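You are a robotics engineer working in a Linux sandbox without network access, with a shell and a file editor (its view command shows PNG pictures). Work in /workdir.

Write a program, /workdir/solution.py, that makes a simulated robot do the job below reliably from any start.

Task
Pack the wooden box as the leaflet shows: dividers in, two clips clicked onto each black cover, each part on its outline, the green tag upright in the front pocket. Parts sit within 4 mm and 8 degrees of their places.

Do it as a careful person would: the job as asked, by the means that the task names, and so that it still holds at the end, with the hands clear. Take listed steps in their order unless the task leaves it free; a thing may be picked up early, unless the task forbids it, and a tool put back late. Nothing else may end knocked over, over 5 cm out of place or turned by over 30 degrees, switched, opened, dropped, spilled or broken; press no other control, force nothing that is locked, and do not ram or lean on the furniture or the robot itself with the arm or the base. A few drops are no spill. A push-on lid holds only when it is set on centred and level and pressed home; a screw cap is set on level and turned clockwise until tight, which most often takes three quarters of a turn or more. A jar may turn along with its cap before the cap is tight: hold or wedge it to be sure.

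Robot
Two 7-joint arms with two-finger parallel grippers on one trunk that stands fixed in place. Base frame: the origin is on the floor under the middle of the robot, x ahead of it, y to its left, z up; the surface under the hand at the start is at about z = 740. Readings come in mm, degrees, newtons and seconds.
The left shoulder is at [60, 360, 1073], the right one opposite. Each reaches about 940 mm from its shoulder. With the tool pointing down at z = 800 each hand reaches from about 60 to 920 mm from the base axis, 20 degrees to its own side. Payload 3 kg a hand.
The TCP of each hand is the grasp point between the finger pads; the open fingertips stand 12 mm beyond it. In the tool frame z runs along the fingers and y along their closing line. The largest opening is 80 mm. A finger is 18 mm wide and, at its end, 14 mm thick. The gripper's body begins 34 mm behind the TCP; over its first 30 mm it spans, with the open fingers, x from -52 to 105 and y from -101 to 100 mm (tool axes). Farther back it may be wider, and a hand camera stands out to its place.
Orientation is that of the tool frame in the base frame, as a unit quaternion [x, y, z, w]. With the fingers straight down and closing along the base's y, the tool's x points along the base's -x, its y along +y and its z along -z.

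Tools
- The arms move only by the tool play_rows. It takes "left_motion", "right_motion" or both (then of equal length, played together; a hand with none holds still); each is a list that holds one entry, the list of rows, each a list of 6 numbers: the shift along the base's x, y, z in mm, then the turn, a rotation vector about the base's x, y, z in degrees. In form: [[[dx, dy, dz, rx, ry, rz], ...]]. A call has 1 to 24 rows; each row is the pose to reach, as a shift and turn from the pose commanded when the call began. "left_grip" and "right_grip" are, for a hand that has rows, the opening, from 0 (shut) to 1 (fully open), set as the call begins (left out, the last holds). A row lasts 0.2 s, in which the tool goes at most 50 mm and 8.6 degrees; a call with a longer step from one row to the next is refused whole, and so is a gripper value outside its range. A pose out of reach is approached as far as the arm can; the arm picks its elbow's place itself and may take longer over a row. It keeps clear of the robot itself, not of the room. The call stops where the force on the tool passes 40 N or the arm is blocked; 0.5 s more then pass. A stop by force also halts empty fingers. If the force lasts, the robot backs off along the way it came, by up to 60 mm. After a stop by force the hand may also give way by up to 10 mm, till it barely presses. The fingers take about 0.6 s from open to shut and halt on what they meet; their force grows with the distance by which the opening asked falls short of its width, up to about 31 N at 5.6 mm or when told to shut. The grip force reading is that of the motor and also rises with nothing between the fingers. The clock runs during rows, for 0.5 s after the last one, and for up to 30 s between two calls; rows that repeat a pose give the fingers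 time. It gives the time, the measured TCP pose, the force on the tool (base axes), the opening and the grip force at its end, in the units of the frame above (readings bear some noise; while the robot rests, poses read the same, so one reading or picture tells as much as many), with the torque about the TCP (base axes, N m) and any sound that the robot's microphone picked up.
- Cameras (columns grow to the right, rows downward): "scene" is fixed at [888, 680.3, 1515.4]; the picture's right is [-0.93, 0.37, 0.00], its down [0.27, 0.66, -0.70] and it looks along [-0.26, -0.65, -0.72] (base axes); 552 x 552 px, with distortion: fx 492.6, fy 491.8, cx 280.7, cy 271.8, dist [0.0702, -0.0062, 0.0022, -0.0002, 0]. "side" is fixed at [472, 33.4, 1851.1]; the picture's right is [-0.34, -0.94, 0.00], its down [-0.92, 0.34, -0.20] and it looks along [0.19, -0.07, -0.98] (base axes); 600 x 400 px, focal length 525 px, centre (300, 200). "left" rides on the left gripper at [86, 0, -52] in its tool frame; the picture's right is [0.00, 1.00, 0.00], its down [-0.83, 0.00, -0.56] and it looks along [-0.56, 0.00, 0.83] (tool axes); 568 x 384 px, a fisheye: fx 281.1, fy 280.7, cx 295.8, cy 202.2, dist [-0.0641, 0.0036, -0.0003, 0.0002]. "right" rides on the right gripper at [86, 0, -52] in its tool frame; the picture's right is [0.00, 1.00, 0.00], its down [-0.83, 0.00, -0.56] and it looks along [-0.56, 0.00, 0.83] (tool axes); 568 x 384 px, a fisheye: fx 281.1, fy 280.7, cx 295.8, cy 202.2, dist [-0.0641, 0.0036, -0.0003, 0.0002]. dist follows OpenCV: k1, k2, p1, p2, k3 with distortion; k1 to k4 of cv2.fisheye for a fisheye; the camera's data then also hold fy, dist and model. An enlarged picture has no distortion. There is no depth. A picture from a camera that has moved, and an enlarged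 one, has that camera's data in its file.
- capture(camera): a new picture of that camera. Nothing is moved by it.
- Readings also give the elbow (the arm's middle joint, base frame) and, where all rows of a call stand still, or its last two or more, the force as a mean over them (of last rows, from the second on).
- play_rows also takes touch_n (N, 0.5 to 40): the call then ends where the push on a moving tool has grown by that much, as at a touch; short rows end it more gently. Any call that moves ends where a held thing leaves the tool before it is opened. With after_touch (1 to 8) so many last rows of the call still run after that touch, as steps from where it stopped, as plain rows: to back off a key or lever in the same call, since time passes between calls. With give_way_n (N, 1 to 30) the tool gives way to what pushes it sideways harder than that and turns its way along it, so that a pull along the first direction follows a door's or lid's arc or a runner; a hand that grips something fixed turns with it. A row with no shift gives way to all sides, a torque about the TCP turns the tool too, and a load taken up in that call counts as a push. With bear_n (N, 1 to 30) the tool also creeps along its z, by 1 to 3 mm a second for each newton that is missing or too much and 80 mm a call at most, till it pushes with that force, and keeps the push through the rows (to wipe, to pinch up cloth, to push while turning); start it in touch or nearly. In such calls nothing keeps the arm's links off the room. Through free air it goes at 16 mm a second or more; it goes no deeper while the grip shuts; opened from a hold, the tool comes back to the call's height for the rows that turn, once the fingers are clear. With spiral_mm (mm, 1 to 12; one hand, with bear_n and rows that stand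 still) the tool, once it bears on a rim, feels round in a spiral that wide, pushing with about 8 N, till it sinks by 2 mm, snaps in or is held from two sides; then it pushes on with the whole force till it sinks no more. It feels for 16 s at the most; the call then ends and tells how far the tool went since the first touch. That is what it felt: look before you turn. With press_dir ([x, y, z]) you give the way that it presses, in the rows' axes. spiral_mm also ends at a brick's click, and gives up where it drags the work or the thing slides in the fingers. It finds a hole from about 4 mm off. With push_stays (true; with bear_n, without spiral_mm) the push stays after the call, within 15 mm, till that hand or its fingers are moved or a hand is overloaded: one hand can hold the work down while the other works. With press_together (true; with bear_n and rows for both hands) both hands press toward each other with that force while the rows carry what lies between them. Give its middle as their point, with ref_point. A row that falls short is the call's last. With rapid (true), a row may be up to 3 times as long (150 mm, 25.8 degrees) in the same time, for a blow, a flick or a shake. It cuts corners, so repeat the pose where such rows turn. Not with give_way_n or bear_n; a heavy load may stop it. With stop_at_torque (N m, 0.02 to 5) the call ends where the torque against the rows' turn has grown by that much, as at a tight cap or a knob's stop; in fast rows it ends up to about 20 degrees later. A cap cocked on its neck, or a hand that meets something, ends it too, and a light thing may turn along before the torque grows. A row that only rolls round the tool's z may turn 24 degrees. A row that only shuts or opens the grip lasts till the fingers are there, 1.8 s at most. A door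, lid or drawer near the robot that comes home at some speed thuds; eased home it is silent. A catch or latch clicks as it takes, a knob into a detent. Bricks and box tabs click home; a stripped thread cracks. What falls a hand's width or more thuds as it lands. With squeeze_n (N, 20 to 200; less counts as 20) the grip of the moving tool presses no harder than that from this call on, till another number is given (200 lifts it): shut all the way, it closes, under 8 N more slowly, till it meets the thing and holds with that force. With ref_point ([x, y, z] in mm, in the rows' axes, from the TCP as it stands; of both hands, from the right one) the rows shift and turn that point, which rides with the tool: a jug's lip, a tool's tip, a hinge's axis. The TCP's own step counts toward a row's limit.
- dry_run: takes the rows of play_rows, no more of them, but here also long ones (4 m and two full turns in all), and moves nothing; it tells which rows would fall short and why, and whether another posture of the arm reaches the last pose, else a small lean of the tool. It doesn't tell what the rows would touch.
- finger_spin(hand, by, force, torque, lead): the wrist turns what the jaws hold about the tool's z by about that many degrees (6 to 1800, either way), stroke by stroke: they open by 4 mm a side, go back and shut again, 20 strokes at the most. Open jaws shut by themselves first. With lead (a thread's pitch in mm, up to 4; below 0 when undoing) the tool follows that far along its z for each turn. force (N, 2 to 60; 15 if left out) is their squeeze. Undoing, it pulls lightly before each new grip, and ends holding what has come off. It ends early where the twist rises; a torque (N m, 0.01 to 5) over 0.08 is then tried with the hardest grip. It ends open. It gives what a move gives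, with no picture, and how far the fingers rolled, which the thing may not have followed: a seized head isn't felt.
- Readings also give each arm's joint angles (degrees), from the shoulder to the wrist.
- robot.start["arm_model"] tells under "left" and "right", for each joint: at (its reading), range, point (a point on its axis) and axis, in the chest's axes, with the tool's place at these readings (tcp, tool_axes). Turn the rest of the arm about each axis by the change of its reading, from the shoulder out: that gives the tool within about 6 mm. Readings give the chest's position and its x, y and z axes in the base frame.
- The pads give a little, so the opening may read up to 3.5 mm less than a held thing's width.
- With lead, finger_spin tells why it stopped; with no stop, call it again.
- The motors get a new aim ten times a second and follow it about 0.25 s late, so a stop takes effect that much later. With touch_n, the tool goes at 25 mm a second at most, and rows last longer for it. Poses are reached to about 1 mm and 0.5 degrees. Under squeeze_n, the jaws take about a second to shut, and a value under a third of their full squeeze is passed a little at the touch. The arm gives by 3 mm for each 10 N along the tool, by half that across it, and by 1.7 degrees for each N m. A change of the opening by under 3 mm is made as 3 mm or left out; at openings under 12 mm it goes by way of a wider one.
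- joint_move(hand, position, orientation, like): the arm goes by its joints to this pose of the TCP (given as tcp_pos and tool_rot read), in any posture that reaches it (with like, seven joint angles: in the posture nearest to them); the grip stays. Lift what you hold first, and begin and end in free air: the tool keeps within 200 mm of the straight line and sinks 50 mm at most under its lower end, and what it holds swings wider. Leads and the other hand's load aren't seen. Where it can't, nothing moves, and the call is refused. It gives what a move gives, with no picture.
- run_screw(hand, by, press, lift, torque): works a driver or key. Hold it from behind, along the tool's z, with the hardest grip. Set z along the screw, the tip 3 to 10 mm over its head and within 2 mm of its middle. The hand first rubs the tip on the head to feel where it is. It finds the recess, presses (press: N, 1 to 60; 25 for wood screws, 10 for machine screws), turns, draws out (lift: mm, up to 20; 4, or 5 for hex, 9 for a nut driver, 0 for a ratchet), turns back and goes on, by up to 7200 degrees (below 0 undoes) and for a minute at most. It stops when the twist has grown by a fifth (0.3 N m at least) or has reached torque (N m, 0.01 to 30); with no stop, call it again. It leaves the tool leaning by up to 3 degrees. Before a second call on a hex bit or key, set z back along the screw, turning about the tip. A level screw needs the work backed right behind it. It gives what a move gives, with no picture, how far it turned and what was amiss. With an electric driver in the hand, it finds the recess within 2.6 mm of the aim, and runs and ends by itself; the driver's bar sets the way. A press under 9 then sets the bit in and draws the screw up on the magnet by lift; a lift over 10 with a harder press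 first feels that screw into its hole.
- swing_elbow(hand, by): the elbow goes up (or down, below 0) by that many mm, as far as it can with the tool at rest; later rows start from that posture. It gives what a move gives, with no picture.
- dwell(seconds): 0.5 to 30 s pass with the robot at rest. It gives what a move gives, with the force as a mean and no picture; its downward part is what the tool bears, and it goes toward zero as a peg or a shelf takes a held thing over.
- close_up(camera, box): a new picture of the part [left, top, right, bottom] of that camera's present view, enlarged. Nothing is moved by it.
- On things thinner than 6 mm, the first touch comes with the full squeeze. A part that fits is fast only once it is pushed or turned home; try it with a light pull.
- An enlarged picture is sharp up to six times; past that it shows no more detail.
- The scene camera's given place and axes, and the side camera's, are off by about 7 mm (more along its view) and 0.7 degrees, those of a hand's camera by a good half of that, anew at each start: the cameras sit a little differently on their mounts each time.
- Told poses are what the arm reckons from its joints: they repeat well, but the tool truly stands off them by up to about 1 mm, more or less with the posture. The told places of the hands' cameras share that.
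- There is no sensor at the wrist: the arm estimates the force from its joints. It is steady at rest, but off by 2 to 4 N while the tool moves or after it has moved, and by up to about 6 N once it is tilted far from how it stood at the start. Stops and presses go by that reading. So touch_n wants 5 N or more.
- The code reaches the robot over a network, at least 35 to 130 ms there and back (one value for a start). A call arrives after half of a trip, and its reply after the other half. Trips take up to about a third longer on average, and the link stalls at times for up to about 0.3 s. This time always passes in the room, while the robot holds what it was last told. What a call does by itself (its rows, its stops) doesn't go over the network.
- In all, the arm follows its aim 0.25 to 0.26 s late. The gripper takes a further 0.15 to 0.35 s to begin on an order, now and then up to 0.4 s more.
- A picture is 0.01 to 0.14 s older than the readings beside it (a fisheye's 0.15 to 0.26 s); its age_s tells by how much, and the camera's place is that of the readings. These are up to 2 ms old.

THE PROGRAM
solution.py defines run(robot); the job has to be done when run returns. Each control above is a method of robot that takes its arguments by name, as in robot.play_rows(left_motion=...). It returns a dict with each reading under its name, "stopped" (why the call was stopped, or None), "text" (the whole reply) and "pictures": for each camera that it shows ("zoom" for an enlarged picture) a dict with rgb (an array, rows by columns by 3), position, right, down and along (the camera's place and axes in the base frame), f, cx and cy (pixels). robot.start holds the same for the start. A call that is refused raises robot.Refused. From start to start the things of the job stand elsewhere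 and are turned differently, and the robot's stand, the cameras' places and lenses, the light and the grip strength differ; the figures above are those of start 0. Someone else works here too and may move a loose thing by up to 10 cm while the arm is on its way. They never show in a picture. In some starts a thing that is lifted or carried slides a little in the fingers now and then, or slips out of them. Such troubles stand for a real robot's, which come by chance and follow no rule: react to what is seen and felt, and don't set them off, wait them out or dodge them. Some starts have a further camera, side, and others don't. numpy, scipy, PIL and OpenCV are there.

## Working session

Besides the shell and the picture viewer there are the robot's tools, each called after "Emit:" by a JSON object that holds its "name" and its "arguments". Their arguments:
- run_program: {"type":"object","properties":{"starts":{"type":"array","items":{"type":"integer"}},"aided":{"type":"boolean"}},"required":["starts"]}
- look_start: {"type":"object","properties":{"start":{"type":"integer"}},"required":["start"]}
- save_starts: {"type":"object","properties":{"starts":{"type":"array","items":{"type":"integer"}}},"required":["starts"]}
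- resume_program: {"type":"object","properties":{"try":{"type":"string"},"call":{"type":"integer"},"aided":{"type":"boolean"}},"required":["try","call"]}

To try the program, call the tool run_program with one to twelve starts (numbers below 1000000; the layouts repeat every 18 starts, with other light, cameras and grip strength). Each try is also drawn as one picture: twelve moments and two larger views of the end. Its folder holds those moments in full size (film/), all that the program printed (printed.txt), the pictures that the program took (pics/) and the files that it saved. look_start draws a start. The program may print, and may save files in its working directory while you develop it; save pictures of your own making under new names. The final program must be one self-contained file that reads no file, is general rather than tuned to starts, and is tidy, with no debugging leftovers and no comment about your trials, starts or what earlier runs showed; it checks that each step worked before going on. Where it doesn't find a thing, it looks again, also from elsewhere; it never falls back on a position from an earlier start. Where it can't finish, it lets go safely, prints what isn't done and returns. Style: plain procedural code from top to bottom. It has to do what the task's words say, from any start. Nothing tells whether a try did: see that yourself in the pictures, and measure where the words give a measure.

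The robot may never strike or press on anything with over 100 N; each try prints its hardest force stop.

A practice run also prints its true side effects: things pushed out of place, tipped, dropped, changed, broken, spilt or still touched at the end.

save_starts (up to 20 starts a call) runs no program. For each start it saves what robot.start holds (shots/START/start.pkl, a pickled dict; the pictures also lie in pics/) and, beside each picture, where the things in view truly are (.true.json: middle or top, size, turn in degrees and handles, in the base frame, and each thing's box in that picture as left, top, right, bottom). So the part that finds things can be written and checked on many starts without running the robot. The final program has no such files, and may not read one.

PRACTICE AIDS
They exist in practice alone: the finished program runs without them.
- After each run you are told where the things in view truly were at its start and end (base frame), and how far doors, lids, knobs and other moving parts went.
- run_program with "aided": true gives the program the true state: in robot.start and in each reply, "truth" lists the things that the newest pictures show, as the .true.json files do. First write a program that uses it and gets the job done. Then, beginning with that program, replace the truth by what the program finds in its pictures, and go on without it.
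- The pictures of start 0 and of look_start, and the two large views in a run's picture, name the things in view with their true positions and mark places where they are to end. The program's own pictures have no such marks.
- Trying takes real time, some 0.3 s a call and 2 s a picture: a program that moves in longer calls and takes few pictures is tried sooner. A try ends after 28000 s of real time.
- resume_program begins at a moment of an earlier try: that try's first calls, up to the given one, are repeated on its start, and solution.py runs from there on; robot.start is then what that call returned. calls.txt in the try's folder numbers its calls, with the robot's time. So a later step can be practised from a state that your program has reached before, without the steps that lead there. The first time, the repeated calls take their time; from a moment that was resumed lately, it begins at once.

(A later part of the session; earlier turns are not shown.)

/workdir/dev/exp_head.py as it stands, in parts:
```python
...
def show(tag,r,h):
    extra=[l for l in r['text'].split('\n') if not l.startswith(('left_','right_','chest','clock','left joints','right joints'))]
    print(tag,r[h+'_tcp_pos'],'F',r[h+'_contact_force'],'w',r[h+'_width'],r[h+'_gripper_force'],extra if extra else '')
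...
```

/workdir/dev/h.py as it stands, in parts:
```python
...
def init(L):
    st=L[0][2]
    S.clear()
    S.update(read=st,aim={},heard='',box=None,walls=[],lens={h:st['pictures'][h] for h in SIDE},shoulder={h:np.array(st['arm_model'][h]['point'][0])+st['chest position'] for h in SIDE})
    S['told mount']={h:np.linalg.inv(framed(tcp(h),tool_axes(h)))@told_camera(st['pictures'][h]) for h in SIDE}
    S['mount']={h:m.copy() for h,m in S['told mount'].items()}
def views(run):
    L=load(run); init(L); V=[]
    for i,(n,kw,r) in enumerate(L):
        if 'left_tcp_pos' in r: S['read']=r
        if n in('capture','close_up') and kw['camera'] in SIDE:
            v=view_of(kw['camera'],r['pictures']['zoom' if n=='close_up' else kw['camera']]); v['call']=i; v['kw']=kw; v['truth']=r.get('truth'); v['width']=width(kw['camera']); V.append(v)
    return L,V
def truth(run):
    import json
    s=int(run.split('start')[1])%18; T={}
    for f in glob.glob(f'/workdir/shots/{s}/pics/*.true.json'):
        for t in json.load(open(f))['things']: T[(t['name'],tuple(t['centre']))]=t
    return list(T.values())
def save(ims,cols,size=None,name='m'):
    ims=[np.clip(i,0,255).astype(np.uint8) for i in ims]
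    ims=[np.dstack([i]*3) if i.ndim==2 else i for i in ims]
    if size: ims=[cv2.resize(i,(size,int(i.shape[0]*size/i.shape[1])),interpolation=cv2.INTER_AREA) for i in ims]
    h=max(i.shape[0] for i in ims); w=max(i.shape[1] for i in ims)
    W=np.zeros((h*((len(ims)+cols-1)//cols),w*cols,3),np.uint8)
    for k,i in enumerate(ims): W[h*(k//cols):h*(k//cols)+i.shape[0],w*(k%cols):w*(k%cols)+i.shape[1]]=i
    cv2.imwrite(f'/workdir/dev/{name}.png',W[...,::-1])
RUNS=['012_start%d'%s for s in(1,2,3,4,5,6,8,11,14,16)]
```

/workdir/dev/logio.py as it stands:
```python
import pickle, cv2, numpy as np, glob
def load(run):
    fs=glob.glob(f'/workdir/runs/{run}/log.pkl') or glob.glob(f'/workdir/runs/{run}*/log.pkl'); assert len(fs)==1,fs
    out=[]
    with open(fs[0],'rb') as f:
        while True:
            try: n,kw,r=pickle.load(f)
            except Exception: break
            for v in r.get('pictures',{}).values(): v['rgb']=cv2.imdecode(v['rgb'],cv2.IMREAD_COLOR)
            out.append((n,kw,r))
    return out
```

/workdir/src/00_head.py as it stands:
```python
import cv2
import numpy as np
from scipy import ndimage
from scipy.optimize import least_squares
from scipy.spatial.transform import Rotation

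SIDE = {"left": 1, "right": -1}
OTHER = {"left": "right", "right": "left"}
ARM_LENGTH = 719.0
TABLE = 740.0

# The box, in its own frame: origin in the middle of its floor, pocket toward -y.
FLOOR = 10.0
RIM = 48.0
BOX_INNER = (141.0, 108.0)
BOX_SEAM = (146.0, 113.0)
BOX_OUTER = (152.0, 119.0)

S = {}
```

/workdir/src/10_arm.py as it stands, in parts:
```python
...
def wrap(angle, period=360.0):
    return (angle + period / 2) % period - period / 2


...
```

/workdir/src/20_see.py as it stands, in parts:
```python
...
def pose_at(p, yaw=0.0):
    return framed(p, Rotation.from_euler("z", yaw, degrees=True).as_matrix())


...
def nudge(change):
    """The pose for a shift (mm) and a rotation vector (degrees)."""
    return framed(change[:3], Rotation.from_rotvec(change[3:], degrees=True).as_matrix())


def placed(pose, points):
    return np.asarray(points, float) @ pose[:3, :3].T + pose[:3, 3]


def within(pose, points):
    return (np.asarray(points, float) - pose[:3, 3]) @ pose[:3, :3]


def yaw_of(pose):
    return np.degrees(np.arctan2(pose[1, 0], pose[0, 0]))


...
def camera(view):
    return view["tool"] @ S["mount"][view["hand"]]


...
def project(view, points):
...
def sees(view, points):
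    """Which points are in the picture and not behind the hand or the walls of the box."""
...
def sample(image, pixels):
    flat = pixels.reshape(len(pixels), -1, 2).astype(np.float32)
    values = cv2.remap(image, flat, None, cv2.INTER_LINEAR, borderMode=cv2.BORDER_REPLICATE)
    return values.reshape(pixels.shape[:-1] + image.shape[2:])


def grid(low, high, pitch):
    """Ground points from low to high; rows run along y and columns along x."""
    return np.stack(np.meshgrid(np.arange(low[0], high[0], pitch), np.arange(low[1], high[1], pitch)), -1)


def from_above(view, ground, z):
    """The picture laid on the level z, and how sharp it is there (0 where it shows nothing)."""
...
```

```bash
cd /workdir && cat > src/30_fit.py <<'E'

# ------------------------------------------------------------------ edge models of the things
# An edge sample is a row of: point, direction (outside on its right) and how it looks.

def strokes(corners, looks, gap=4.0):
    corners = np.asarray(corners, float)
    steps = np.diff(corners, axis=0)
    lengths = np.linalg.norm(steps, axis=1) + 1e-9
    marks = np.r_[0, np.cumsum(lengths)]
    count = max(1, round(marks[-1] / gap))
    at = (np.arange(count) + 0.5) * marks[-1] / count
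    k = np.searchsorted(marks, at) - 1
    along = steps[k] / lengths[k, None]
    return np.c_[corners[k] + along * (at - marks[k])[:, None], along, np.full(count, looks)]


def ring(half_x, half_y, radius, z, looks, middle=(0, 0), gap=4.0):
    """Samples along a level rectangle with round corners."""
    corners = [(middle[0] + sx * (half_x - radius) + radius * np.cos(a),
                middle[1] + sy * (half_y - radius) + radius * np.sin(a), z)
               for k, (sx, sy) in enumerate(((1, 1), (-1, 1), (-1, -1), (1, -1)))
               for a in np.linspace(k, k + 1, 10) * np.pi / 2]
    return strokes(corners + corners[:1], looks, gap)


def facing(edges, seen_from):
    """For each sample of a ring, the tangent of the angle by which its wall faces the eye."""
    to_eye = seen_from - edges[:, :3]
    return (to_eye[:, 0] * edges[:, 4] - to_eye[:, 1] * edges[:, 3]) / np.abs(to_eye[:, 2])


def plate_edges(kind, seen_from):
    """The outline of a standing plate and both edges of its top."""
    x, y, z = SIZE[kind] / [2, 2, 1]
    gap = x / 18
    rows = [ring(x, y, 0, z, ANY, gap=gap)]
    for end in (-1, 1):
        for face in (-1, 1):
            shown = (seen_from[0] * end > x), (seen_from[1] * face > y)
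            if shown[0] != shown[1]:
                rows.append(strokes([(end * x, face * y, z - 30), (end * x, face * y, z - 2)], ANY, 2.0))
        rows.append(strokes([(end * x, -1.0, z), (end * x, 1.0, z)], ANY, 0.5))
    return np.vstack(rows)


def clip_edges(seen_from):
    flange = ring(9.8, 9.8, 9.8, 6.0, LIGHT, gap=1.6)
    ray = seen_from - flange[:, :3]
    passing = [np.linalg.norm((flange[:, :3] + ray * ((z - 6) / ray[:, 2:]))[:, :2], axis=1) for z in (9, 13, 17, 21)]
    rows = [flange[np.min(passing, axis=0) > 7], ring(3, 3, 3, 24, LIGHT, gap=1.6)]
    if np.hypot(*seen_from[:2]) > 0.5 * seen_from[2]:
        across = np.array([-seen_from[1], seen_from[0], 0]) / np.hypot(*seen_from[:2]) * 5.9
        rows += [strokes([side * across + [0, 0, 14], side * across + [0, 0, 20]], ANY, 1.2) for side in (-1, 1)]
    return np.vstack(rows)


def edges_of(kind, seen_from):
    """The edges that a thing shows to an eye at `seen_from`, both in the thing's frame."""
    if kind == "box":
        rows = [ring(*BOX_SEAM, 0, RIM, LINE, gap=8), ring(*BOX_INNER, 0, RIM, ANY, gap=12), ring(*BOX_OUTER, 0, RIM, ANY, gap=12)]
        return np.vstack(rows + [ring(22.3, 47.3, 4, 0, LINE, spot, 6) for spot in S["bare"]])
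    if kind == "cover":
        top, foot = ring(21, 47.75, 9, 14.5, DARK, gap=2.5), ring(21, 47.75, 9, 1.5, DARK, gap=2.5)
        return np.vstack([top[facing(top, seen_from) <= 0], foot[facing(foot, seen_from) > 0]])
    if kind == "cup":
        return np.vstack([ring(21.25, 47.25, 13, 30, ANY, gap=3), ring(17.75, 43.75, 9.5, 30, DARK, gap=3)])
    if kind == "bezel":
        return np.vstack([ring(21.5, 47.5, 0, 17, ANY, gap=3)] + [ring(14.5, 17.5, 0, 17, ANY, (0, y), 3) for y in (-21, 21)])
    return clip_edges(seen_from) if kind == "clip" else plate_edges(kind, seen_from)


# ------------------------------------------------------------------ fitting the models to pictures

def edge_strengths(view, pixels, across, looks, unit, steps):
    """Edge strength at half units along the normal through each pixel, `steps` to either side."""
    along = across[:, ::-1] * [1, -1]
    offsets = np.arange(-steps - 8, steps + 9) / 2
    spots = (pixels[:, None, None] + unit[:, None, None, None] * (
        across[:, None, None] * offsets[:, None, None] + along[:, None, None] * np.arange(-2, 3)[:, None]))
    colour = sample(view["colour"], spots).mean(2)
    level = ndimage.gaussian_filter1d(colour.mean(2), 5, axis=1) + 15
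    slope = ndimage.gaussian_filter1d(colour, 1.8, axis=1, order=1) * 4.5
    dip = ndimage.gaussian_filter1d(colour.mean(2), 2.4, axis=1, order=2) * 17
    looks = looks[:, None]
    strength = np.select([looks == ANY, looks == LINE], [np.sqrt((slope ** 2).mean(2)), dip], slope.mean(2) * looks)
    return np.maximum(strength / level, 0)[:, 8:-8]


def align(kind, pose, views, spread, frame=None, mount_spread=np.zeros(6), search=True):
    """Move a pose by about `spread` (mm and degrees in `frame`) till the model lies on the pictures.

    With `mount_spread` the camera's seat on the hand is fitted too. Gives the pose, the share of the
    visible edges that were found and the share of the model that was visible."""
    frame = pose if frame is None else frame
    hand, spread = views[0]["hand"], np.r_[spread, mount_spread]
    mount, scales, back = S["mount"][hand], np.diag(spread)[spread > 0], np.linalg.inv(frame) @ pose

    def moved(x):
        S["mount"][hand] = mount @ nudge((x @ scales)[6:])
        return frame @ nudge((x @ scales)[:6]) @ back

    x, dice = np.zeros(len(scales)), np.random.default_rng(0).normal(size=(1500, len(scales)))
    for wide in (True, False, False, False)[0 if search else 1:]:
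        slopes, strengths, total = [], [], 0
        for view in views:
            now = moved(x)
            edges = edges_of(kind, within(now, eye(view)))
            total += len(edges)
            edges = edges[sees(view, placed(now, edges[:, :3]))]
            if len(edges) == 0:
                continue
            points = placed(now, edges[:, :3])
            pixels = project(view, points)
            along = project(view, placed(now, edges[:, :3] + 0.05 * edges[:, 3:6])) - pixels
            across = along[:, ::-1] * [-1, 1] / (np.linalg.norm(along, axis=1)[:, None] + 1e-9)
            unit = np.maximum(1, view["f"] / np.linalg.norm(points - eye(view), axis=1) / 2.5)
            steps = 70 if wide else 8
            strengths.append(edge_strengths(view, pixels, across, edges[:, 6], unit, steps))
            shifts = [project(view, placed(moved(x + 0.01 * e), edges[:, :3])) - pixels for e in np.eye(len(x))]
            slopes.append(np.einsum("kni,ni->nk", shifts, across) * 200 / unit[:, None])
        if sum(map(len, slopes)) < 8:
            return moved(0 * x), 0.0, 0.0
        slopes, strengths = np.vstack(slopes), np.vstack(strengths)
        scores, each = strengths / (strengths + 0.12), np.arange(len(slopes))
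        if wide:
            typical = np.median(np.linalg.norm(slopes, axis=1))
            for share in (1, 0.5, 0.25, 0.1, 0.04):
                soft = ndimage.gaussian_filter1d(scores, max(0.5, share * typical / 8), axis=1)
                trials = np.vstack([x, x + share * dice])
                index = np.clip(np.rint(trials @ slopes.T).astype(int) + steps, 0, 2 * steps)
                x = trials[np.argmax(soft[each, index].mean(1) - 0.002 * (trials ** 2).sum(1))]
            continue
        middle = strengths[:, 1:-1]
        peaks = (middle >= strengths[:, :-2]) & (middle > strengths[:, 2:])
        k = np.argmax(peaks * scores[:, 1:-1] * np.exp(-(np.arange(1 - steps, steps) / 5) ** 2), axis=1) + 1
        a, b, c = strengths[each, k - 1], strengths[each, k], strengths[each, k + 1]
        found = peaks[each, k - 1] & (b > 0.03)
        offsets = k - steps + found * (a - c) / np.minimum(2 * (a - 2 * b + c), -1e-9)
        change = 0 * x
        for _ in range(6):
            miss = offsets - slopes @ change
            weights = found * scores[each, k] / (1 + (miss / 1.2) ** 2) * 0.3
            change = np.linalg.solve(slopes.T * weights @ slopes + np.eye(len(x)), slopes.T * weights @ offsets - x)
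        x = x + change
    return moved(x), np.mean(found * (np.abs(miss) < 2) * np.minimum(1, b / 0.08)), len(slopes) / total
E
cat >> src/00_head.py <<'E'
E
python - <<'E'
p='/workdir/src/00_head.py'
s=open(p).read().replace("\nS = {}\n","""COLUMN = {"cover": -96.0, "cup": 0.0, "bezel": 96.0}
ROWS = (-55.0, 55.0)

SIZE = {kind: np.array(size, float) for kind, size in dict(
    long=(290, 4, 46), short=(224, 4, 46), tag=(60, 4, 64),
    cover=(42, 96, 15), cup=(43, 95, 30), bezel=(44, 96, 17), clip=(20, 20, 24)).items()}

ANY, DARK, LIGHT, LINE = 0, 1, -1, 2

S = {}
""")
open(p,'w').write(s)
p='/workdir/dev/h.py'
s=open(p).read().replace("walls=[],","walls=[],bare=[(x,y) for x in COLUMN.values() for y in ROWS],")
s+='''
def draw(view,kind,pose,im=None,col=(255,0,0),k=1):
    if im is None: im=cv2.resize(view['rgb'],None,fx=k,fy=k,interpolation=cv2.INTER_CUBIC)
    e=edges_of(kind,within(pose,eye(view))); P=placed(pose,e[:,:3]); P=P[sees(view,P)]
    for u in project(view,P): cv2.circle(im,tuple(np.rint(((u+0.5)*k-0.5)*16).astype(int).tolist()),12,col,-1,cv2.LINE_AA,4)
    return im
def crop(view,im,p,span,k=1,size=300):
    u=project(view,p)*k; r=view['f']*span/2/np.linalg.norm(eye(view)-p)*k
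    M=np.array([[2*r/size,0,u[0]-r],[0,2*r/size,u[1]-r]])
    return cv2.warpAffine(im,M,(size,size),flags=cv2.INTER_LINEAR|cv2.WARP_INVERSE_MAP)
NAMES={'wooden set box':'box','long divider':'long','short divider':'short','green lot tag':'tag','black trim cover':'cover','grey pull cup':'cup','silver switch bezel':'bezel','white cover clip':'clip'}
def tpose(t):
    k=NAMES.get(t['name'])
    if k=='box': return pose_at([*t['centre'][:2],750],t['yaw'])@pose_at([0,4.5,0])
    return pose_at([*t['centre'][:2],t['foot_top_z'][0]],t['yaw'])
def six(P): return np.r_[P[:3,3],Rotation.from_matrix(P[:3,:3]).as_rotvec(degrees=True)]
'''
open(p,'w').write(s)
E
cat > dev/t.py <<'E'
from h import *
for run in RUNS:
    L,V=views(run); T=truth(run)
    B=tpose([t for t in T if 'box' in t['name']][0])
    for h in SIDE:
        t0=time.time()
        VV=[v for v in V if v['hand']==h and v['kw'].get('box',[0])[0]==136]
        S['box']=b=B@nudge(np.array([3,-3,0,0,0,1.5]))
        b,q0,_=align('box',b,VV[:1],[8,8,8,0,0,2])
        S['box']=b
        b,q1,_=align('box',b,VV,[3,3,3,0,0,0.5],mount_spread=[4,4,3,0.4,0.4,0.4])
        S['box']=b; z=b[2,3]
        b[2,3]=750; S['mount'][h]=pose_at([0,0,(z-750)])@S['mount'][h]
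        b,q,s=align('box',b,VV,[3,3,0,0,0,0.5],mount_spread=[3,3,3,0.4,0.4,0.4])
        print(run,h,'%.2f %.2f %.2f %.2f z%.1f'%(q0,q1,q,s,z),six(np.linalg.inv(B)@b),six(np.linalg.inv(S['told mount'][h])@S['mount'][h]),'%.1fs'%(time.time()-t0))
save([draw(v,'box',b) for v in VV],3)
E
cd dev && python t.py
```

```text
012_start1 left 0.90 0.89 0.89 0.88 z748.1 [ 0.38  0.71  0.    0.    0.   -0.23] [-1.3   2.91 -0.85  0.    0.02 -0.18] 0.6s
012_start1 right 0.89 0.86 0.86 0.90 z753.7 [ 0.15  0.82  0.    0.    0.   -0.74] [ 0.95 -1.79  2.03  0.02 -0.04  0.06] 0.6s
012_start2 left 0.90 0.90 0.90 0.87 z758.5 [ 0.49  0.3   0.    0.    0.   -0.14] [-2.09 -3.22  7.54  0.01  0.3   0.08] 0.5s
012_start2 right 0.89 0.90 0.90 0.87 z751.6 [ 0.44  0.24  0.    0.    0.   -0.6 ] [1.27 1.31 1.24 0.27 0.11 0.04] 0.5s
012_start3 left 0.88 0.86 0.87 0.90 z748.9 [-0.37  0.05  0.    0.    0.    0.01] [-2.05  1.68 -0.3   0.16  0.42 -0.12] 0.6s
012_start3 right 0.94 0.57 0.91 0.91 z746.9 [-0.07  0.44  0.    0.    0.   -0.63] [ 0.29 -3.4  -4.27  0.16 -0.09 -0.02] 0.6s
012_start4 left 0.89 0.90 0.90 0.87 z753.1 [ 0.6  -0.06  0.    0.    0.    0.01] [ 0.01 -0.37  3.09  0.14 -0.06 -0.03] 0.6s
012_start4 right 0.87 0.91 0.90 0.86 z757.2 [ 0.89 -0.1   0.    0.    0.   -0.2 ] [ 1.18 -0.49  7.76 -0.2  -0.32 -0.16] 0.6s
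012_start5 left 0.93 0.92 0.92 0.89 z754.7 [ 0.49  0.91  0.    0.    0.   -0.43] [ 1.16  3.1   6.23  0.07 -0.05  0.02] 0.6s
012_start5 right 0.91 0.58 0.57 0.89 z750.3 [ 7.83  4.08  0.    0.    0.   -0.53] [-2.65 -2.48 -0.85 -0.26  0.16  0.23] 0.6s
012_start6 left 0.94 0.91 0.91 0.91 z755.9 [ 0.44 -0.06  0.    0.    0.   -0.48] [-1.81 -4.18  5.19 -0.04  0.04  0.08] 0.6s
012_start6 right 0.92 0.92 0.92 0.90 z749.3 [-0.84 -0.19  0.    0.    0.   -0.56] [ 1.09 -2.49 -2.52 -0.14  0.03  0.81] 0.6s
012_start8 left 0.89 0.91 0.91 0.86 z749.0 [ 1.05  0.2   0.    0.    0.   -0.26] [0.49 5.27 1.25 0.1  0.49 0.08] 0.5s
012_start8 right 0.87 0.89 0.89 0.89 z748.1 [ 0.24  0.27  0.    0.    0.   -0.01] [-0.39 -0.71 -2.52  0.26 -0.24 -0.05] 0.5s
012_start11 left 0.91 0.91 0.91 0.88 z752.6 [-0.23  0.58  0.    0.    0.    0.37] [-0.02 -0.49  2.81 -0.13 -0.28 -0.14] 0.6s
012_start11 right 0.90 0.90 0.90 0.88 z750.0 [0.14 1.05 0.   0.   0.   0.29] [ 1.08  2.23  1.52 -0.37 -0.09 -0.11] 0.5s
012_start14 left 0.88 0.89 0.88 0.90 z752.2 [-0.58  0.14  0.    0.    0.   -0.15] [-1.61  0.95  2.9   0.28  0.02  0.02] 0.5s
012_start14 right 0.93 0.54 0.63 0.92 z743.6 [-0.71  6.26  0.    0.    0.   -0.4 ] [ 0.02 -2.45 -7.69  0.01  0.3   0.16] 0.5s
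012_start16 left 0.85 0.91 0.91 0.84 z754.7 [ 0.88  0.57  0.    0.    0.   -1.52] [ 0.16 -3.45  3.96  0.05 -0.75  0.58] 0.5s
012_start16 right 0.87 0.56 0.57 0.86 z762.1 [-4.49 -7.24  0.    0.    0.   -0.58] [ 4.02 -4.58 11.11 -0.08 -0.49 -0.3 ] 0.5s
```

View /workdir/dev/m.png

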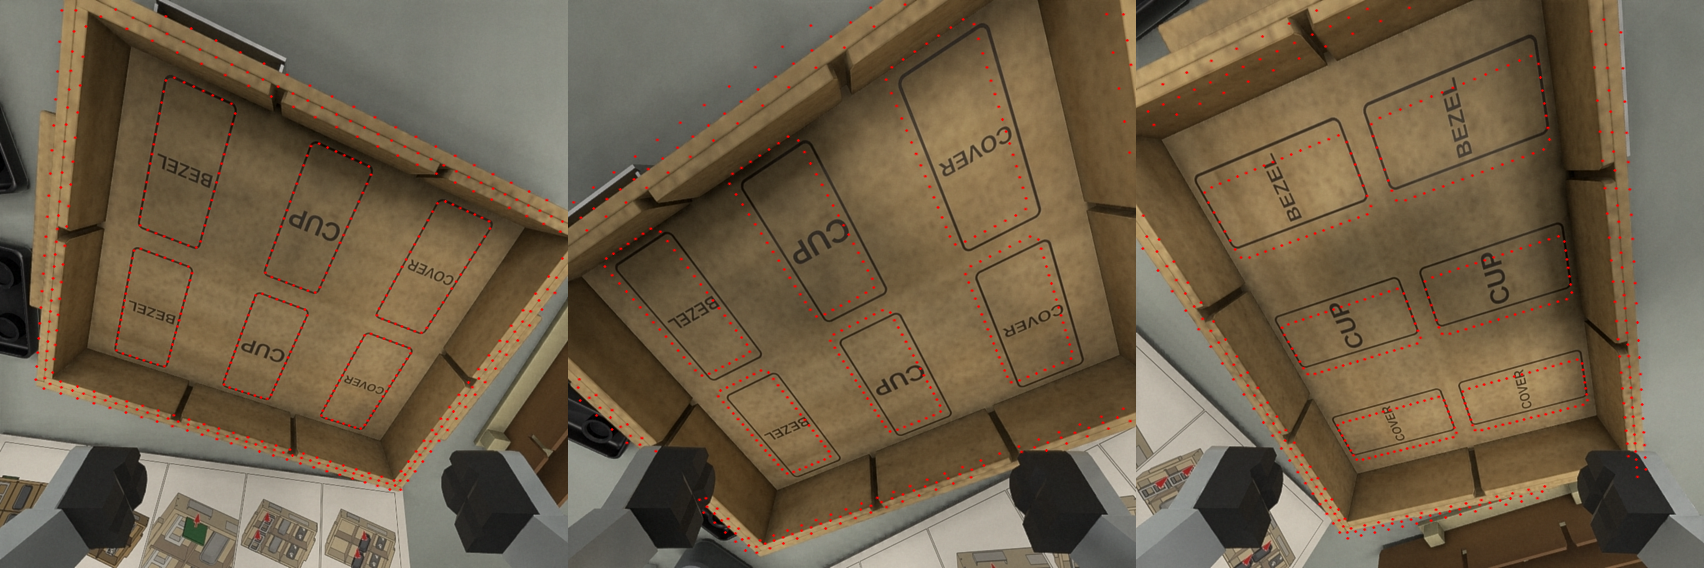

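```bash
cd /workdir && python - <<'E'
p='/workdir/src/30_fit.py'
s=open(p).read()
s=s.replace("""    return moved(x), np.mean(found * (np.abs(miss) < 2) * np.minimum(1, b / 0.08)), len(slopes) / total
""","""    clear = np.clip((b - strengths.mean(1)) / 0.05, 0, 1) * (b > 0.7 * strengths.max(1))
    return moved(x), np.mean(found * (np.abs(miss) < 2) * clear), len(slopes) / total
""")
open(p,'w').write(s)
E
cat > src/40_find.py <<'E'

# ------------------------------------------------------------------ finding things

def tints(view, colour):
    """Brightness, warmth (red over blue) and greenness of colours, as logarithms against the table."""
    c = np.log(colour + 6) - S["grey"][view["hand"]]
    return c.mean(-1), c[..., 0] - c[..., 2], c[..., 1] - c[..., 0]


def table_grey(views):
    """The colour that one camera gives the bare table."""
    ground, colours = grid((300, -600), (880, 600), 10), []
    for view in views:
        colour, sharp = from_above(view, ground, TABLE)
        colours.append(np.log(colour[sharp > 0.05] + 6))
    colours = np.vstack(colours)
    return np.median(colours[np.abs(colours[:, 0] - colours[:, 2]) < 0.35], axis=0)


def carved(views, ground, z, test):
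    """Where on the level z every view that sees the spot shows a colour that passes the test."""
    passed, seen = np.ones(ground.shape[:2], bool), np.zeros(ground.shape[:2], bool)
    for view in views:
        colour, sharp = from_above(view, ground, z)
        passed &= test(*tints(view, cv2.blur(colour, (2, 2)))) | (sharp < 0.03)
        seen |= sharp >= 0.03
    return passed & seen


def edge_field(views, ground, z):
    """Edge directions on the level z as doubled angles, averaged over the views."""
    field, total = np.zeros(ground.shape, np.float32), 1e-4
    for view in views:
        colour, sharp = from_above(view, ground, z)
        colour = cv2.GaussianBlur(colour, (0, 0), 0.7)
        gx, gy = cv2.Sobel(colour, -1, 1, 0) / 4, cv2.Sobel(colour, -1, 0, 1) / 4
        xx, yy, xy = (gx * gx).mean(2), (gy * gy).mean(2), (gx * gy).mean(2)
        weight = sharp ** 1.5 / (xx + yy + (0.07 * (cv2.blur(colour.mean(2), (5, 5)) + 15)) ** 2)
        field += np.dstack([xx - yy, 2 * xy]) * weight[..., None]
        total = total + sharp ** 1.5
    return field / np.atleast_3d(total)


def matches(maps, ground, points, weights, yaws, count, apart):
    """The best (score, x, y, yaw) for points with weights(yaw) laid on the maps."""
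    pitch = ground[0, 1, 0] - ground[0, 0, 0]
    half = int(np.linalg.norm(points, axis=1).max() / pitch) + 2
    best, best_yaw = np.full(ground.shape[:2], -9.0, np.float32), np.zeros(ground.shape[:2])
    for yaw in yaws:
        cells = np.rint(points @ pose_at([0, 0, 0], yaw)[:2, :2].T / pitch).astype(int) + half
        kernel = np.zeros((2 * half + 1, 2 * half + 1, maps.shape[2]), np.float32)
        np.add.at(kernel, (cells[:, 1], cells[:, 0]), weights(yaw))
        score = sum(cv2.filter2D(maps[..., k], -1, kernel[..., k], borderType=cv2.BORDER_CONSTANT) for k in range(maps.shape[2]))
        best_yaw[score > best] = yaw
        best = np.maximum(best, score)
    found = []
    for _ in range(count):
        k = np.unravel_index(np.argmax(best), best.shape)
        found.append((best[k], *ground[k], best_yaw[k]))
        best[np.linalg.norm(ground - ground[k], axis=2) < apart] = -9
    return found


def rough_box(views, low, high):
    """Where a wood-coloured rim of the box's size stands."""
    ground = grid(low, high, 4.0)
    wood = carved(views, ground, TABLE + FLOOR + RIM, lambda light, warm, green: (warm > 0.28) & (light > -1.1))
    bands = [ring(BOX_OUTER[0] + out, BOX_OUTER[1] + out, 0, 0, ANY)[:, :2] for out in (-12, -5, 5, 12)]
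    weights = np.concatenate([np.full(len(band), sign / len(band)) for band, sign in zip(bands, (0.5, 0.5, -0.5, -0.5))])
    _, x, y, yaw = matches(np.atleast_3d(wood).astype(np.float32), ground, np.vstack(bands), lambda yaw: weights[:, None],
                           np.arange(0, 180, 2.0), 1, 1)[0]
    return pose_at([x, y, TABLE + FLOOR], yaw)


def calibrate(views):
    """Fit one hand camera's seat, and the box, to views of the empty box from different sides."""
    hand, start = views[0]["hand"], S["box"]
    seen = []
    for view in views:
        pose, _, _ = align("box", start, [view], [9, 9, 7, 0, 0, 2])
        pose, quality, _ = align("box", pose, [view], [2, 2, 2, 0.5, 0.5, 0.5])
        if quality > 0.5:
            seen.append((view, np.linalg.inv(camera(view)) @ pose))
    if len(seen) < 3:
        return False
    told, corners = S["mount"][hand], [(x, y, 0) for x in (-100, 100) for y in (-80, 80)]

    def misfit(x):
        box = start @ pose_at([x[0], x[1], 0], x[2])
        misses = [placed(view["tool"] @ told @ nudge(x[3:]) @ pose, corners) - placed(box, corners) for view, pose in seen]
        return np.r_[np.ravel(misses), x[3:6] / 10, x[6:] / 0.7]

    x = least_squares(misfit, np.zeros(9)).x
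    S["mount"][hand], S["box"] = told @ nudge(x[3:]), start @ pose_at([x[0], x[1], 0], x[2])
    S["box"], quality, _ = align("box", S["box"], [view for view, _ in seen], [2, 2, 0, 0, 0, 0.3],
                                 mount_spread=[2, 2, 2, 0.3, 0.3, 0.3], search=False)
    return quality > 0.5
E
cat > dev/t.py <<'E'
from h import *
import pickle
C={}
for run in RUNS:
    L,V=views(run); T=truth(run)
    B=tpose([t for t in T if 'box' in t['name']][0])
    SV=[v for v in V if v.get('model')]
    S['grey']={h:table_grey([v for v in SV if v['hand']==h]) for h in SIDE}
    t0=time.time(); b=rough_box(SV,(300,-650),(1000,650)); 
    if abs(wrap(yaw_of(b)-yaw_of(B)))>90: b=b@pose_at([0,0,0],180)
    print(run,six(np.linalg.inv(B)@b),'%.1f'%(time.time()-t0)); S['box']=b
    for h in SIDE:
        t0=time.time()
        VV=[v for v in V if v['hand']==h and v['kw'].get('box',[0])[0]==136]
        ok=calibrate(VV); b=S['box']
        print('   ',h,ok,six(np.linalg.inv(B)@b),six(np.linalg.inv(S['told mount'][h])@S['mount'][h]),'%.1fs'%(time.time()-t0),np.array([[*align('box',b,[v],[2,2,0,0,0,1])[1:2]] for v in VV]).ravel(),
          np.array([six(np.linalg.inv(b)@align('box',b,[v],[2,2,2,0,0,1])[0])[[0,1,2,5]] for v in VV]).ravel())
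    C[run]=dict(mount=S['mount'],box=S['box'],grey=S['grey'])
pickle.dump(C,open('/workdir/dev/cal.pkl','wb'))
E
cd dev && python t.py
```

```text
012_start1 [-5.63  6.1   0.    0.    0.   -0.  ] 0.3
    left True [ 0.39  0.71  0.    0.    0.   -0.36] [-1.1   2.89 -0.85  0.   -0.04 -0.07] 0.6s [0.91 0.9  0.92] [ 0.2  -0.03  0.12  0.01 -0.1   0.07  0.03  0.03 -0.1  -0.04 -0.06 -0.04]
    right True [ 0.15  0.82  0.    0.    0.   -0.69] [ 0.88 -1.79  2.03  0.02 -0.01  0.01] 0.6s [0.89 0.84 0.84] [ 0.18 -0.15  0.18 -0.03 -0.08  0.14  0.22  0.03 -0.1   0.04 -0.34 -0.01]
012_start2 [-3.48  2.27  0.    0.    0.   -0.  ] 0.3
    left True [ 0.49  0.3   0.    0.    0.   -0.2 ] [-1.99 -3.22  7.54  0.01  0.27  0.14] 0.5s [0.91 0.88 0.9 ] [-0.07  0.05  0.19  0.03  0.02 -0.04 -0.13  0.02  0.06 -0.    0.02 -0.06]
    right True [ 0.44  0.24  0.    0.    0.   -0.6 ] [1.26 1.3  1.24 0.27 0.11 0.04] 0.5s [0.92 0.93 0.88] [-0.05 -0.18 -0.01 -0.04  0.1   0.03  0.16  0.05  0.    0.07 -0.09 -0.01]
012_start3 [ 4.68  1.75  0.    0.    0.   -1.  ] 0.3
    left True [-0.38  0.05  0.    0.    0.   -0.17] [-1.8   1.68 -0.31  0.16  0.35  0.04] 0.5s [0.9  0.92 0.85] [-0.16 -0.4   0.05  0.02  0.1   0.12  0.05 -0.01  0.02  0.22 -0.07 -0.01]
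    right True [-0.08  0.44  0.    0.    0.   -0.59] [ 0.25 -3.37 -4.27  0.16 -0.08 -0.05] 0.5s [0.94 0.92 0.89] [ 0.07 -0.09 -0.06 -0.02 -0.01  0.05 -0.04  0.03 -0.05  0.02  0.1  -0.02]
012_start4 [-1.57  2.32  0.    0.    0.   -1.  ] 0.3
    left True [ 0.6  -0.06  0.    0.    0.    0.01] [ 0.02 -0.37  3.09  0.14 -0.06 -0.03] 0.5s [0.9  0.89 0.89] [-0.01 -0.04  0.   -0.    0.02  0.01 -0.05  0.03  0.    0.02  0.05 -0.03]
    right True [ 0.89 -0.1   0.    0.    0.   -0.19] [ 1.17 -0.48  7.76 -0.19 -0.31 -0.16] 0.5s [0.91 0.89 0.91] [-0.02  0.04  0.02 -0.   -0.01 -0.02  0.07  0.02  0.01 -0.   -0.1  -0.02]
012_start5 [ 2.67 -1.2   0.    0.    0.   -0.  ] 0.3
    left True [ 0.49  0.91  0.    0.    0.   -0.4 ] [ 1.12  3.1   6.23  0.07 -0.04 -0.01] 0.5s [0.92 0.92 0.92] [ 0.03  0.02 -0.06  0.02 -0.02  0.    0.08 -0.01 -0.01 -0.01 -0.06 -0.01]
    right True [ 0.49  0.61  0.    0.    0.   -0.36] [ 4.48 -1.58  0.04 -0.47  0.29  0.09] 0.5s [0.94 0.92 0.92] [ 0.09  0.04  0.01 -0.01 -0.04  0.01 -0.05  0.03 -0.03 -0.03  0.04 -0.03]
012_start6 [ 1.36  1.68  0.    0.    0.   -0.  ] 0.3
    left True [-6.86  7.9   0.    0.    0.   -0.46] [ 6.19 -3.37  5.5  -0.08  0.05  0.06] 0.6s [0.93 0.91 0.57] [-0.03  0.88 -0.04  0.02  5.19 -0.05  0.36 -0.01  0.05 -0.32 -0.03 -0.02]
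    right True [-0.93 -0.28  0.    0.    0.   -0.16] [ 0.53 -2.5  -2.54 -0.13  0.19  0.45] 0.6s [0.94 0.92 0.9 ] [ 0.03 -0.2   0.01 -0.01  0.01  0.07  0.01  0.02 -0.04  0.11 -0.01 -0.03]
012_start8 [ 2.19  2.37  0.    0.    0.   -0.  ] 0.3
    left True [ 1.07  0.2   0.    0.    0.   -0.37] [0.68 5.26 1.26 0.1  0.44 0.17] 0.5s [0.91 0.9  0.9 ] [-0.07 -0.24  0.06  0.02  0.06  0.06 -0.02  0.01  0.    0.12 -0.03 -0.02]
    right True [0.24 0.27 0.   0.   0.   0.03] [-0.48 -0.72 -2.52  0.26 -0.22 -0.09] 0.6s [0.9  0.85 0.91] [-0.04 -0.01 -0.04 -0.02  0.01 -0.    0.04  0.03  0.02  0.02 -0.02 -0.01]
012_start11 [ 1.03 -2.52  0.    0.    0.    1.  ] 0.3
    left True [-0.23  0.58  0.    0.    0.    0.37] [-0.03 -0.49  2.81 -0.13 -0.28 -0.14] 0.5s [0.91 0.89 0.9 ] [-0.03 -0.03 -0.26  0.02  0.01 -0.    0.14 -0.    0.01  0.03  0.04 -0.02]
    right True [0.14 1.05 0.   0.   0.   0.26] [ 1.13  2.24  1.52 -0.37 -0.1  -0.08] 0.5s [0.9  0.89 0.88] [ 0.04  0.13 -0.21 -0.02 -0.   -0.03  0.27  0.06 -0.01 -0.08 -0.17 -0.02]
012_start14 [-0.42  1.49  0.    0.    0.   -0.  ] 0.3
    left True [-0.58  0.14  0.    0.    0.   -0.15] [-1.6   0.95  2.91  0.28  0.01  0.02] 0.5s [0.88 0.88 0.9 ] [ 0.13  0.07 -0.24  0.01 -0.06  0.01  0.04  0.01 -0.03 -0.07  0.17 -0.01]
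    right True [-0.4   0.5   0.    0.    0.   -0.43] [-0.14 -2.78 -7.86 -0.01  0.26  0.17] 0.5s [0.86 0.87 0.82] [ 0.12 -0.16 -0.6  -0.03 -0.06  0.07  0.7   0.05 -0.13  0.07 -0.37 -0.04]
012_start16 [ 0.63 -1.4   0.    0.    0.   -1.  ] 0.3
    left True [ 0.42  0.85  0.    0.    0.   -1.02] [-0.6  -3.55  3.99  0.03 -0.54  0.14] 0.5s [0.89 0.86 0.89] [-0.15 -0.04  0.07  0.01  0.05 -0.03 -0.1   0.01  0.06  0.02  0.09 -0.02]
    right True [-0.35  1.14  0.    0.    0.   -0.64] [-2.24  1.03 14.05 -0.11 -0.6  -0.27] 0.5s [0.91 0.92 0.91] [-0.07  0.   -0.01 -0.    0.02 -0.02  0.08 -0.    0.03  0.01 -0.04  0.  ]
```

```bash
cd /workdir && python - <<'E'
p='/workdir/src/30_fit.py'
s=open(p).read()
a=s.index("            typical = np.median"); b=s.index("            continue\n        middle")
s=s[:a]+"""            typical, parents = np.median(np.linalg.norm(slopes, axis=1)), x[None]
            for share in (1, 0.3, 0.15, 0.07, 0.03):
                soft = ndimage.gaussian_filter1d(scores, max(0.5, share * typical / 10), axis=1)
                trials = np.vstack([parents, parents[np.arange(len(dice)) % len(parents)] + share * dice])
                index = np.clip(np.rint(trials @ slopes.T).astype(int) + steps, 0, 2 * steps)
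                ranks = np.argsort(0.002 * (trials ** 2).sum(1) - soft[each, index].mean(1))
                parents = trials[ranks[:int(2 + 60 * share)]]
            x = parents[0]
"""+s[b:]
s=s.replace("size=(1500,","size=(2000,").replace("steps = 70 if wide","steps = 90 if wide")
open(p,'w').write(s)
p='/workdir/src/40_find.py'
s=open(p).read()
s=s.replace("if quality > 0.5:\n            seen","if quality > 0.7:\n            seen").replace("return quality > 0.5","return quality > 0.7")
open(p,'w').write(s)
E
cat > dev/t2.py <<'E'
from h import *
import pickle
C=pickle.load(open('/workdir/dev/cal.pkl','rb'))
ims=[]
for run in RUNS[:3]:
    L,V=views(run); S.update(C[run])
    v=[v for v in V if v['kw'].get('box',[0])[0]==136][3]
    for x in(-96,0,96):
      for y in (-55,55):
        g=grid((x-25,y-15),(x+25,y+15),0.2)[::-1]
        im=sample(v['colour'],project(v,placed(S['box'],np.dstack([g,g[...,0]*0]))))
        for k in range(0,250,25): im[:5,k]=255
        for k in range(0,150,25): im[k,:5]=255
        ims.append(im)
save(ims,6)
E
cd dev && python t.py | grep -v "True \[ *-\?[01]\." ; python t2.py
```

```text
012_start1 [-5.63  6.1   0.    0.    0.   -0.  ] 0.3
012_start2 [-3.48  2.27  0.    0.    0.   -0.  ] 0.3
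012_start3 [ 4.68  1.75  0.    0.    0.   -1.  ] 0.3
012_start4 [-1.57  2.32  0.    0.    0.   -1.  ] 0.3
012_start5 [ 2.67 -1.2   0.    0.    0.   -0.  ] 0.3
012_start6 [ 1.36  1.68  0.    0.    0.   -0.  ] 0.3
012_start8 [ 2.19  2.37  0.    0.    0.   -0.  ] 0.3
012_start11 [ 1.03 -2.52  0.    0.    0.    1.  ] 0.3
012_start14 [-0.42  1.49  0.    0.    0.   -0.  ] 0.3
012_start16 [ 0.63 -1.4   0.    0.    0.   -1.  ] 0.3
```

View /workdir/dev/m.png

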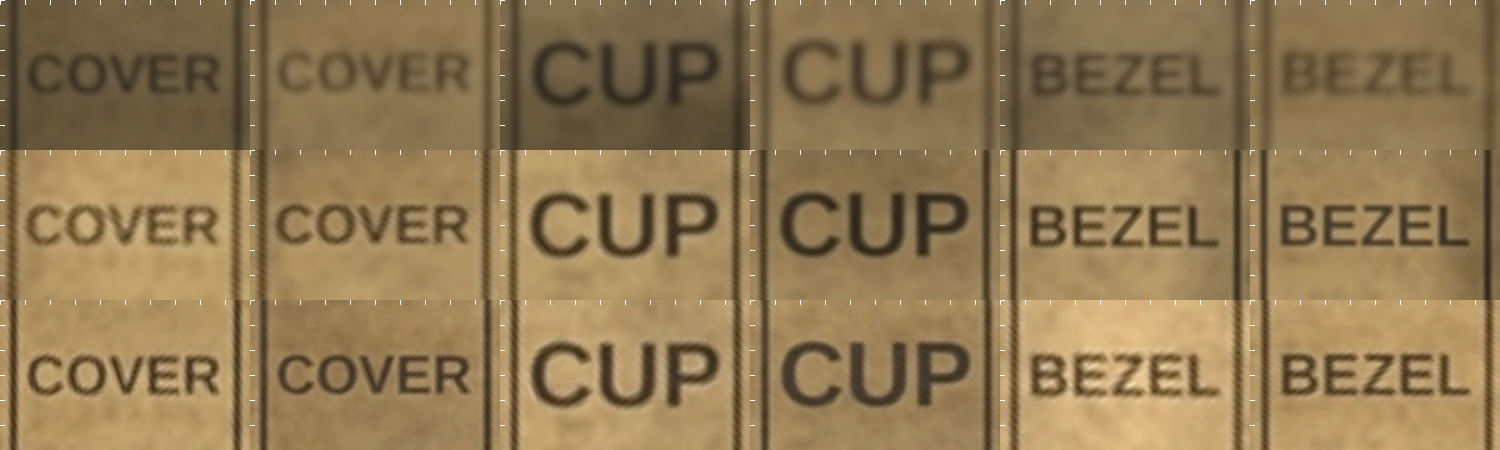

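```bash
cd /workdir && cat >> src/40_find.py <<'E'


def label_match(box, views):
    """How well the words on the box's floor read as they should with the box this way round."""
    total = 0.0
    for kind, x in COLUMN.items():
        word = cv2.putText(np.zeros((80, 300), np.uint8), kind.upper(), (5, 65), cv2.FONT_HERSHEY_SIMPLEX, 2, 255, 7)
        left, top, wide, high = cv2.boundingRect(word)
        half = 6.5 if kind == "cup" else 4.2
        for y in ROWS:
            ground = grid((x - 19, y - half), (x + 19, y + half), 0.5)[::-1]
            points = placed(box, np.dstack([ground, np.zeros(ground.shape[:2])]))
            ink = cv2.resize(word[top:top + high, left:left + wide], ground.shape[1::-1], interpolation=cv2.INTER_AREA)
            for view in views:
                if sees(view, points).all():
                    total -= np.corrcoef(ink.ravel(), sample(view["colour"], project(view, points)).mean(2).ravel())[0, 1]
    return total


def colours_at(views, pose, spots):
    """Brightness, warmth and greenness of those spots of a thing that the views show."""
    points = placed(pose, spots)
    rows = [np.array(tints(view, sample(view["colour"], project(view, points)[None])[0]))[:, sees(view, points)] for view in views]
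    return np.hstack(rows)


def right_colour(kind, pose, views):
    """Whether a thing at this pose has the colour of its kind."""
    x, y, z = SIZE[kind] / [2, 2, 1]
    if kind == "clip":
        spots = ring(1.5, 1.5, 1.5, z, ANY, gap=1.5)
    elif kind in PLATES:
        spots = strokes([(2 - x, 0, z - 1), (x - 2, 0, z - 1)], ANY)
    else:
        spots = ring(x - (5 if kind == "cover" else 2.5), y - 4, 9, z, ANY)
    own = colours_at(views, pose, spots[:, :3])
    around = colours_at(views, pose, ring(x + 9, y + 9, 9, z / 2, ANY)[:, :3])
    if own.shape[1] == 0 or around.shape[1] == 0:
        return False
    light, warm, green = np.median(own, axis=1)
    light -= np.percentile(around[0], 60)
    S["dbg"] = np.array([light, warm, green])
    if kind in PLATES:
        return green > 0.2 if kind == "tag" else warm > 0.22 and green < 0
    plain = abs(warm) < 0.3 and abs(green) < 0.15
    return plain and {"cover": light < -0.85, "cup": -0.85 < light < 0.1, "bezel": light > -0.6, "clip": light > 0.12}[kind]


def best_views(views, p, count):
    """The views that show the point p from nearest above."""
    near = [view for view in views if sees(view, np.array([p]))[0]]
    return sorted(near, key=lambda view: np.linalg.norm((eye(view) - p) * [1.5, 1.5, 1]))[:count]


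def find(kind, views, low, high, foot, count):
    """Candidates for upright things of a kind, standing at the height `foot`, as (quality, pose)."""
    level = 6.0 if kind == "clip" else SIZE[kind][2]
    edges = edges_of(kind, np.array([0, 0, 1e4]))
    edges = edges[np.abs(edges[:, 2] - level) < 1]
    ground = grid(low, high, 1.5 if kind == "clip" else 2.0)
    doubled = 2 * np.arctan2(edges[:, 4], edges[:, 3])

    def weights(yaw):
        return -np.c_[np.cos(doubled + np.radians(2 * yaw)), np.sin(doubled + np.radians(2 * yaw))] / len(edges)

    yaws = [0] if kind == "clip" else np.arange(0, 180, 1.0 if SIZE[kind][0] > 200 else 4.0)
    found = []
    for score, x, y, yaw in matches(edge_field(views, ground, foot + level), ground, edges[:, :2], weights, yaws, count, 18):
        near = best_views(views, [x, y, foot + level], 3)
        if score > 0.08 and near:
            turns = 0 if kind == "clip" else 120 / SIZE[kind].max()
            pose, quality, shown = align(kind, pose_at([x, y, foot], yaw), near, [2.5, 2.5, 0, 0, 0, turns])
            ok = right_colour(kind, pose, near)
            found.append((quality, pose, score, shown, ok, S.get("dbg")))
    return sorted(found, key=lambda candidate: -candidate[0])
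E
sed -i 's/^ANY, DARK/PLATES = ("long", "short", "tag")\nANY, DARK/' src/00_head.py
cat > dev/t2.py <<'E'
from h import *
import pickle
C=pickle.load(open('/workdir/dev/cal.pkl','rb'))
R={}
for run in RUNS:
    L,V=views(run); S.update(C[run]); T=[(NAMES[t['name']],tpose(t)) for t in truth(run) if t['name'] in NAMES]
    BV=[v for v in V if v['kw'].get('box',[0])[0]==136][:3]
    b=S['box']; a1=label_match(b,BV); S['box']=b@pose_at([0,0,0],180); a2=label_match(S['box'],BV); S['box']=b
    SV=[v for v in V if v.get('model')]
    t0=time.time()
    for kind in SIZE:
        F=find(kind,SV,(300,-750),(1000,650),746 if kind in PLATES else 740,10)
        hit=0
        for q,p,sc,sh,ok,d in F:
            e=[(np.linalg.norm((P-p)[:2,3]),k,P) for k,P in T]; e.sort(key=lambda a:a[0])
            good=e[0][0]<8 and e[0][1]==kind; hit+=good
            R.setdefault((kind,'TRUE' if good else 'on '+e[0][1] if e[0][0]<8 else 'false'),[]).append([q,sc,sh,ok,*d,e[0][0] if good else 0,abs(wrap(yaw_of(p)-yaw_of(e[0][2]),180)) if good and kind!='clip' else 0])
        if hit!=sum(k==kind for k,P in T): print(run,kind,'hits',hit)
    print(run,'label %.1f %.1f'%(a1,a2),'%.1fs'%(time.time()-t0))
for k in sorted(R):
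    a=np.array(R[k]); print(k,len(a))
    if k[1]=='TRUE': print('    min',a.min(0)); print('    max',a.max(0))
    else: print('    max',a.max(0)[:4],'lightrange',a[:,4].min().round(2),a[:,4].max().round(2),'passing colour: top q',np.sort(a[a[:,3]>0][:,0])[::-1][:4],'score',np.sort(a[a[:,3]>0][:,1])[::-1][:3])
E
cd dev && python t2.py
```

```text
012_start1 tag hits 0
012_start1 label 9.6 2.1 16.5s
012_start2 tag hits 0
012_start2 label 9.6 1.8 16.3s
012_start3 long hits 0
012_start3 tag hits 0
012_start3 label 10.6 1.2 15.4s
012_start4 short hits 3
012_start4 tag hits 0
012_start4 label 11.6 3.0 15.5s
012_start5 long hits 2
012_start5 tag hits 0
012_start5 label 10.6 3.3 14.7s
012_start6 long hits 2
012_start6 tag hits 0
012_start6 clip hits 3
012_start6 label 1.1 -0.2 15.2s
012_start8 short hits 1
012_start8 tag hits 0
012_start8 label 4.5 1.4 14.4s
012_start11 tag hits 0
012_start11 label 13.3 2.0 14.4s
012_start14 long hits 2
012_start14 tag hits 0
012_start14 label 12.3 1.8 14.1s
012_start16 tag hits 0
012_start16 label 6.1 1.2 14.4s
('bezel', 'TRUE') 20
    min [ 0.43  0.58  0.87  1.   -0.16 -0.05 -0.03  0.11  0.02]
    max [ 0.7   0.84  1.    1.    0.41  0.   -0.    4.9   1.31]
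('bezel', 'false') 45
    max [0.54 0.44 1.   1.  ] lightrange -0.88 0.16 passing colour: top q [0.45 0.44 0.41 0.4 ] score [0.44 0.43 0.43]
('bezel', 'on cover') 21
    max [0.5 0.6 1.  0. ] lightrange -1.54 -0.93 passing colour: top q [] score []
('bezel', 'on cup') 14
    max [0.32 0.44 1.   1.  ] lightrange -0.64 -0.38 passing colour: top q [0.32 0.31 0.3  0.3 ] score [0.44 0.44 0.43]
('clip', 'TRUE') 39
    min [ 0.42  0.41  0.85  1.    0.21 -0.03 -0.04  0.27  0.  ]
    max [0.86 0.83 1.   1.   0.6  0.02 0.   2.41 0.  ]
('clip', 'false') 61
    max [0.58 0.6  1.   1.  ] lightrange -1.06 0.66 passing colour: top q [0.44 0.42 0.4  0.38] score [0.6  0.55 0.54]
('cover', 'TRUE') 20
    min [ 0.36  0.82  0.76  1.   -1.97 -0.08 -0.04  0.26  0.19]
    max [ 0.6   0.94  1.    1.   -1.38  0.01  0.    3.14  2.68]
('cover', 'false') 57
    max [0.74 0.83 1.   1.  ] lightrange -1.48 0.24 passing colour: top q [0.48 0.31] score [0.51 0.5 ]
('cover', 'on bezel') 5
    max [0.51 0.86 1.   0.  ] lightrange -0.35 -0.13 passing colour: top q [] score []
('cover', 'on cup') 18
    max [0.56 0.71 1.   0.  ] lightrange -0.78 -0.35 passing colour: top q [] score []
('cup', 'TRUE') 20
    min [ 0.4   0.74  0.78  1.   -0.31 -0.08 -0.01  0.06  0.05]
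    max [ 0.61  0.84  1.    1.   -0.1  -0.06  0.    2.67  1.82]
('cup', 'false') 61
    max [0.4  0.73 1.   1.  ] lightrange -0.89 0.35 passing colour: top q [0.39 0.37 0.33 0.33] score [0.73 0.73 0.68]
('cup', 'on bezel') 7
    max [0.27 0.72 1.   1.  ] lightrange -0.18 0.19 passing colour: top q [0.27 0.25 0.18] score [0.66 0.64 0.54]
('cup', 'on cover') 12
    max [0.34 0.79 1.   1.  ] lightrange -0.89 -0.57 passing colour: top q [0.34 0.33 0.29 0.27] score [0.79 0.72 0.72]
('long', 'TRUE') 12
    min [ 0.44  0.61  0.8   1.   -0.27  0.39 -0.26  0.38  0.05]
    max [ 0.7   0.76  0.99  1.    0.27  0.51 -0.21  3.52  0.85]
('long', 'false') 88
    max [0.69 0.8  1.   1.  ] lightrange -0.84 0.64 passing colour: top q [0.69 0.59 0.58 0.58] score [0.64 0.64 0.63]
('short', 'TRUE') 20
    min [ 0.51  0.65  0.79  1.   -0.3   0.42 -0.26  0.24  0.01]
    max [ 0.68  0.79  1.    1.    0.2   0.53 -0.22  2.06  1.04]
('short', 'false') 80
    max [0.59 0.8  1.   1.  ] lightrange -0.84 0.67 passing colour: top q [0.59 0.55 0.52 0.49] score [0.74 0.74 0.73]
('tag', 'false') 100
    max [0.77 0.76 1.   1.  ] lightrange -1.29 0.72 passing colour: top q [0.55 0.51 0.5  0.48] score [0.71 0.7  0.69]
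```

```bash
cd /workdir && cat > dev/t3.py <<'E'
from h import *
import pickle
C=pickle.load(open('/workdir/dev/cal.pkl','rb'))
ims=[]
for run in (RUNS[2],RUNS[5]):
    L,V=views(run); S.update(C[run]); T=[(NAMES[t['name']],tpose(t)) for t in truth(run) if t['name'] in NAMES]
    SV=[v for v in V if v.get('model')]
    done=set()
    for k,P in T:
        if k in done or k in('box','long','short'): continue
        done.add(k)
        for v in best_views(SV,P[:3,3]+[0,0,20],3):
            p,q,s=align(k,P,[v],[2,2,0,0,0,1.5*(k!='clip')])
            im=crop(v,draw(v,k,p,k=4),P[:3,3]+[0,0,SIZE[k][2]/2],130 if k!='clip' else 50,4,290)
            cv2.putText(im,'%.2f %s'%(q,six(np.linalg.inv(P)@p)[[0,1,5]]),(2,12),0,0.45,(255,255,0)); ims.append(im)
save(ims,6)
E
cd dev && python t3.py
```

```text
(no output)
```

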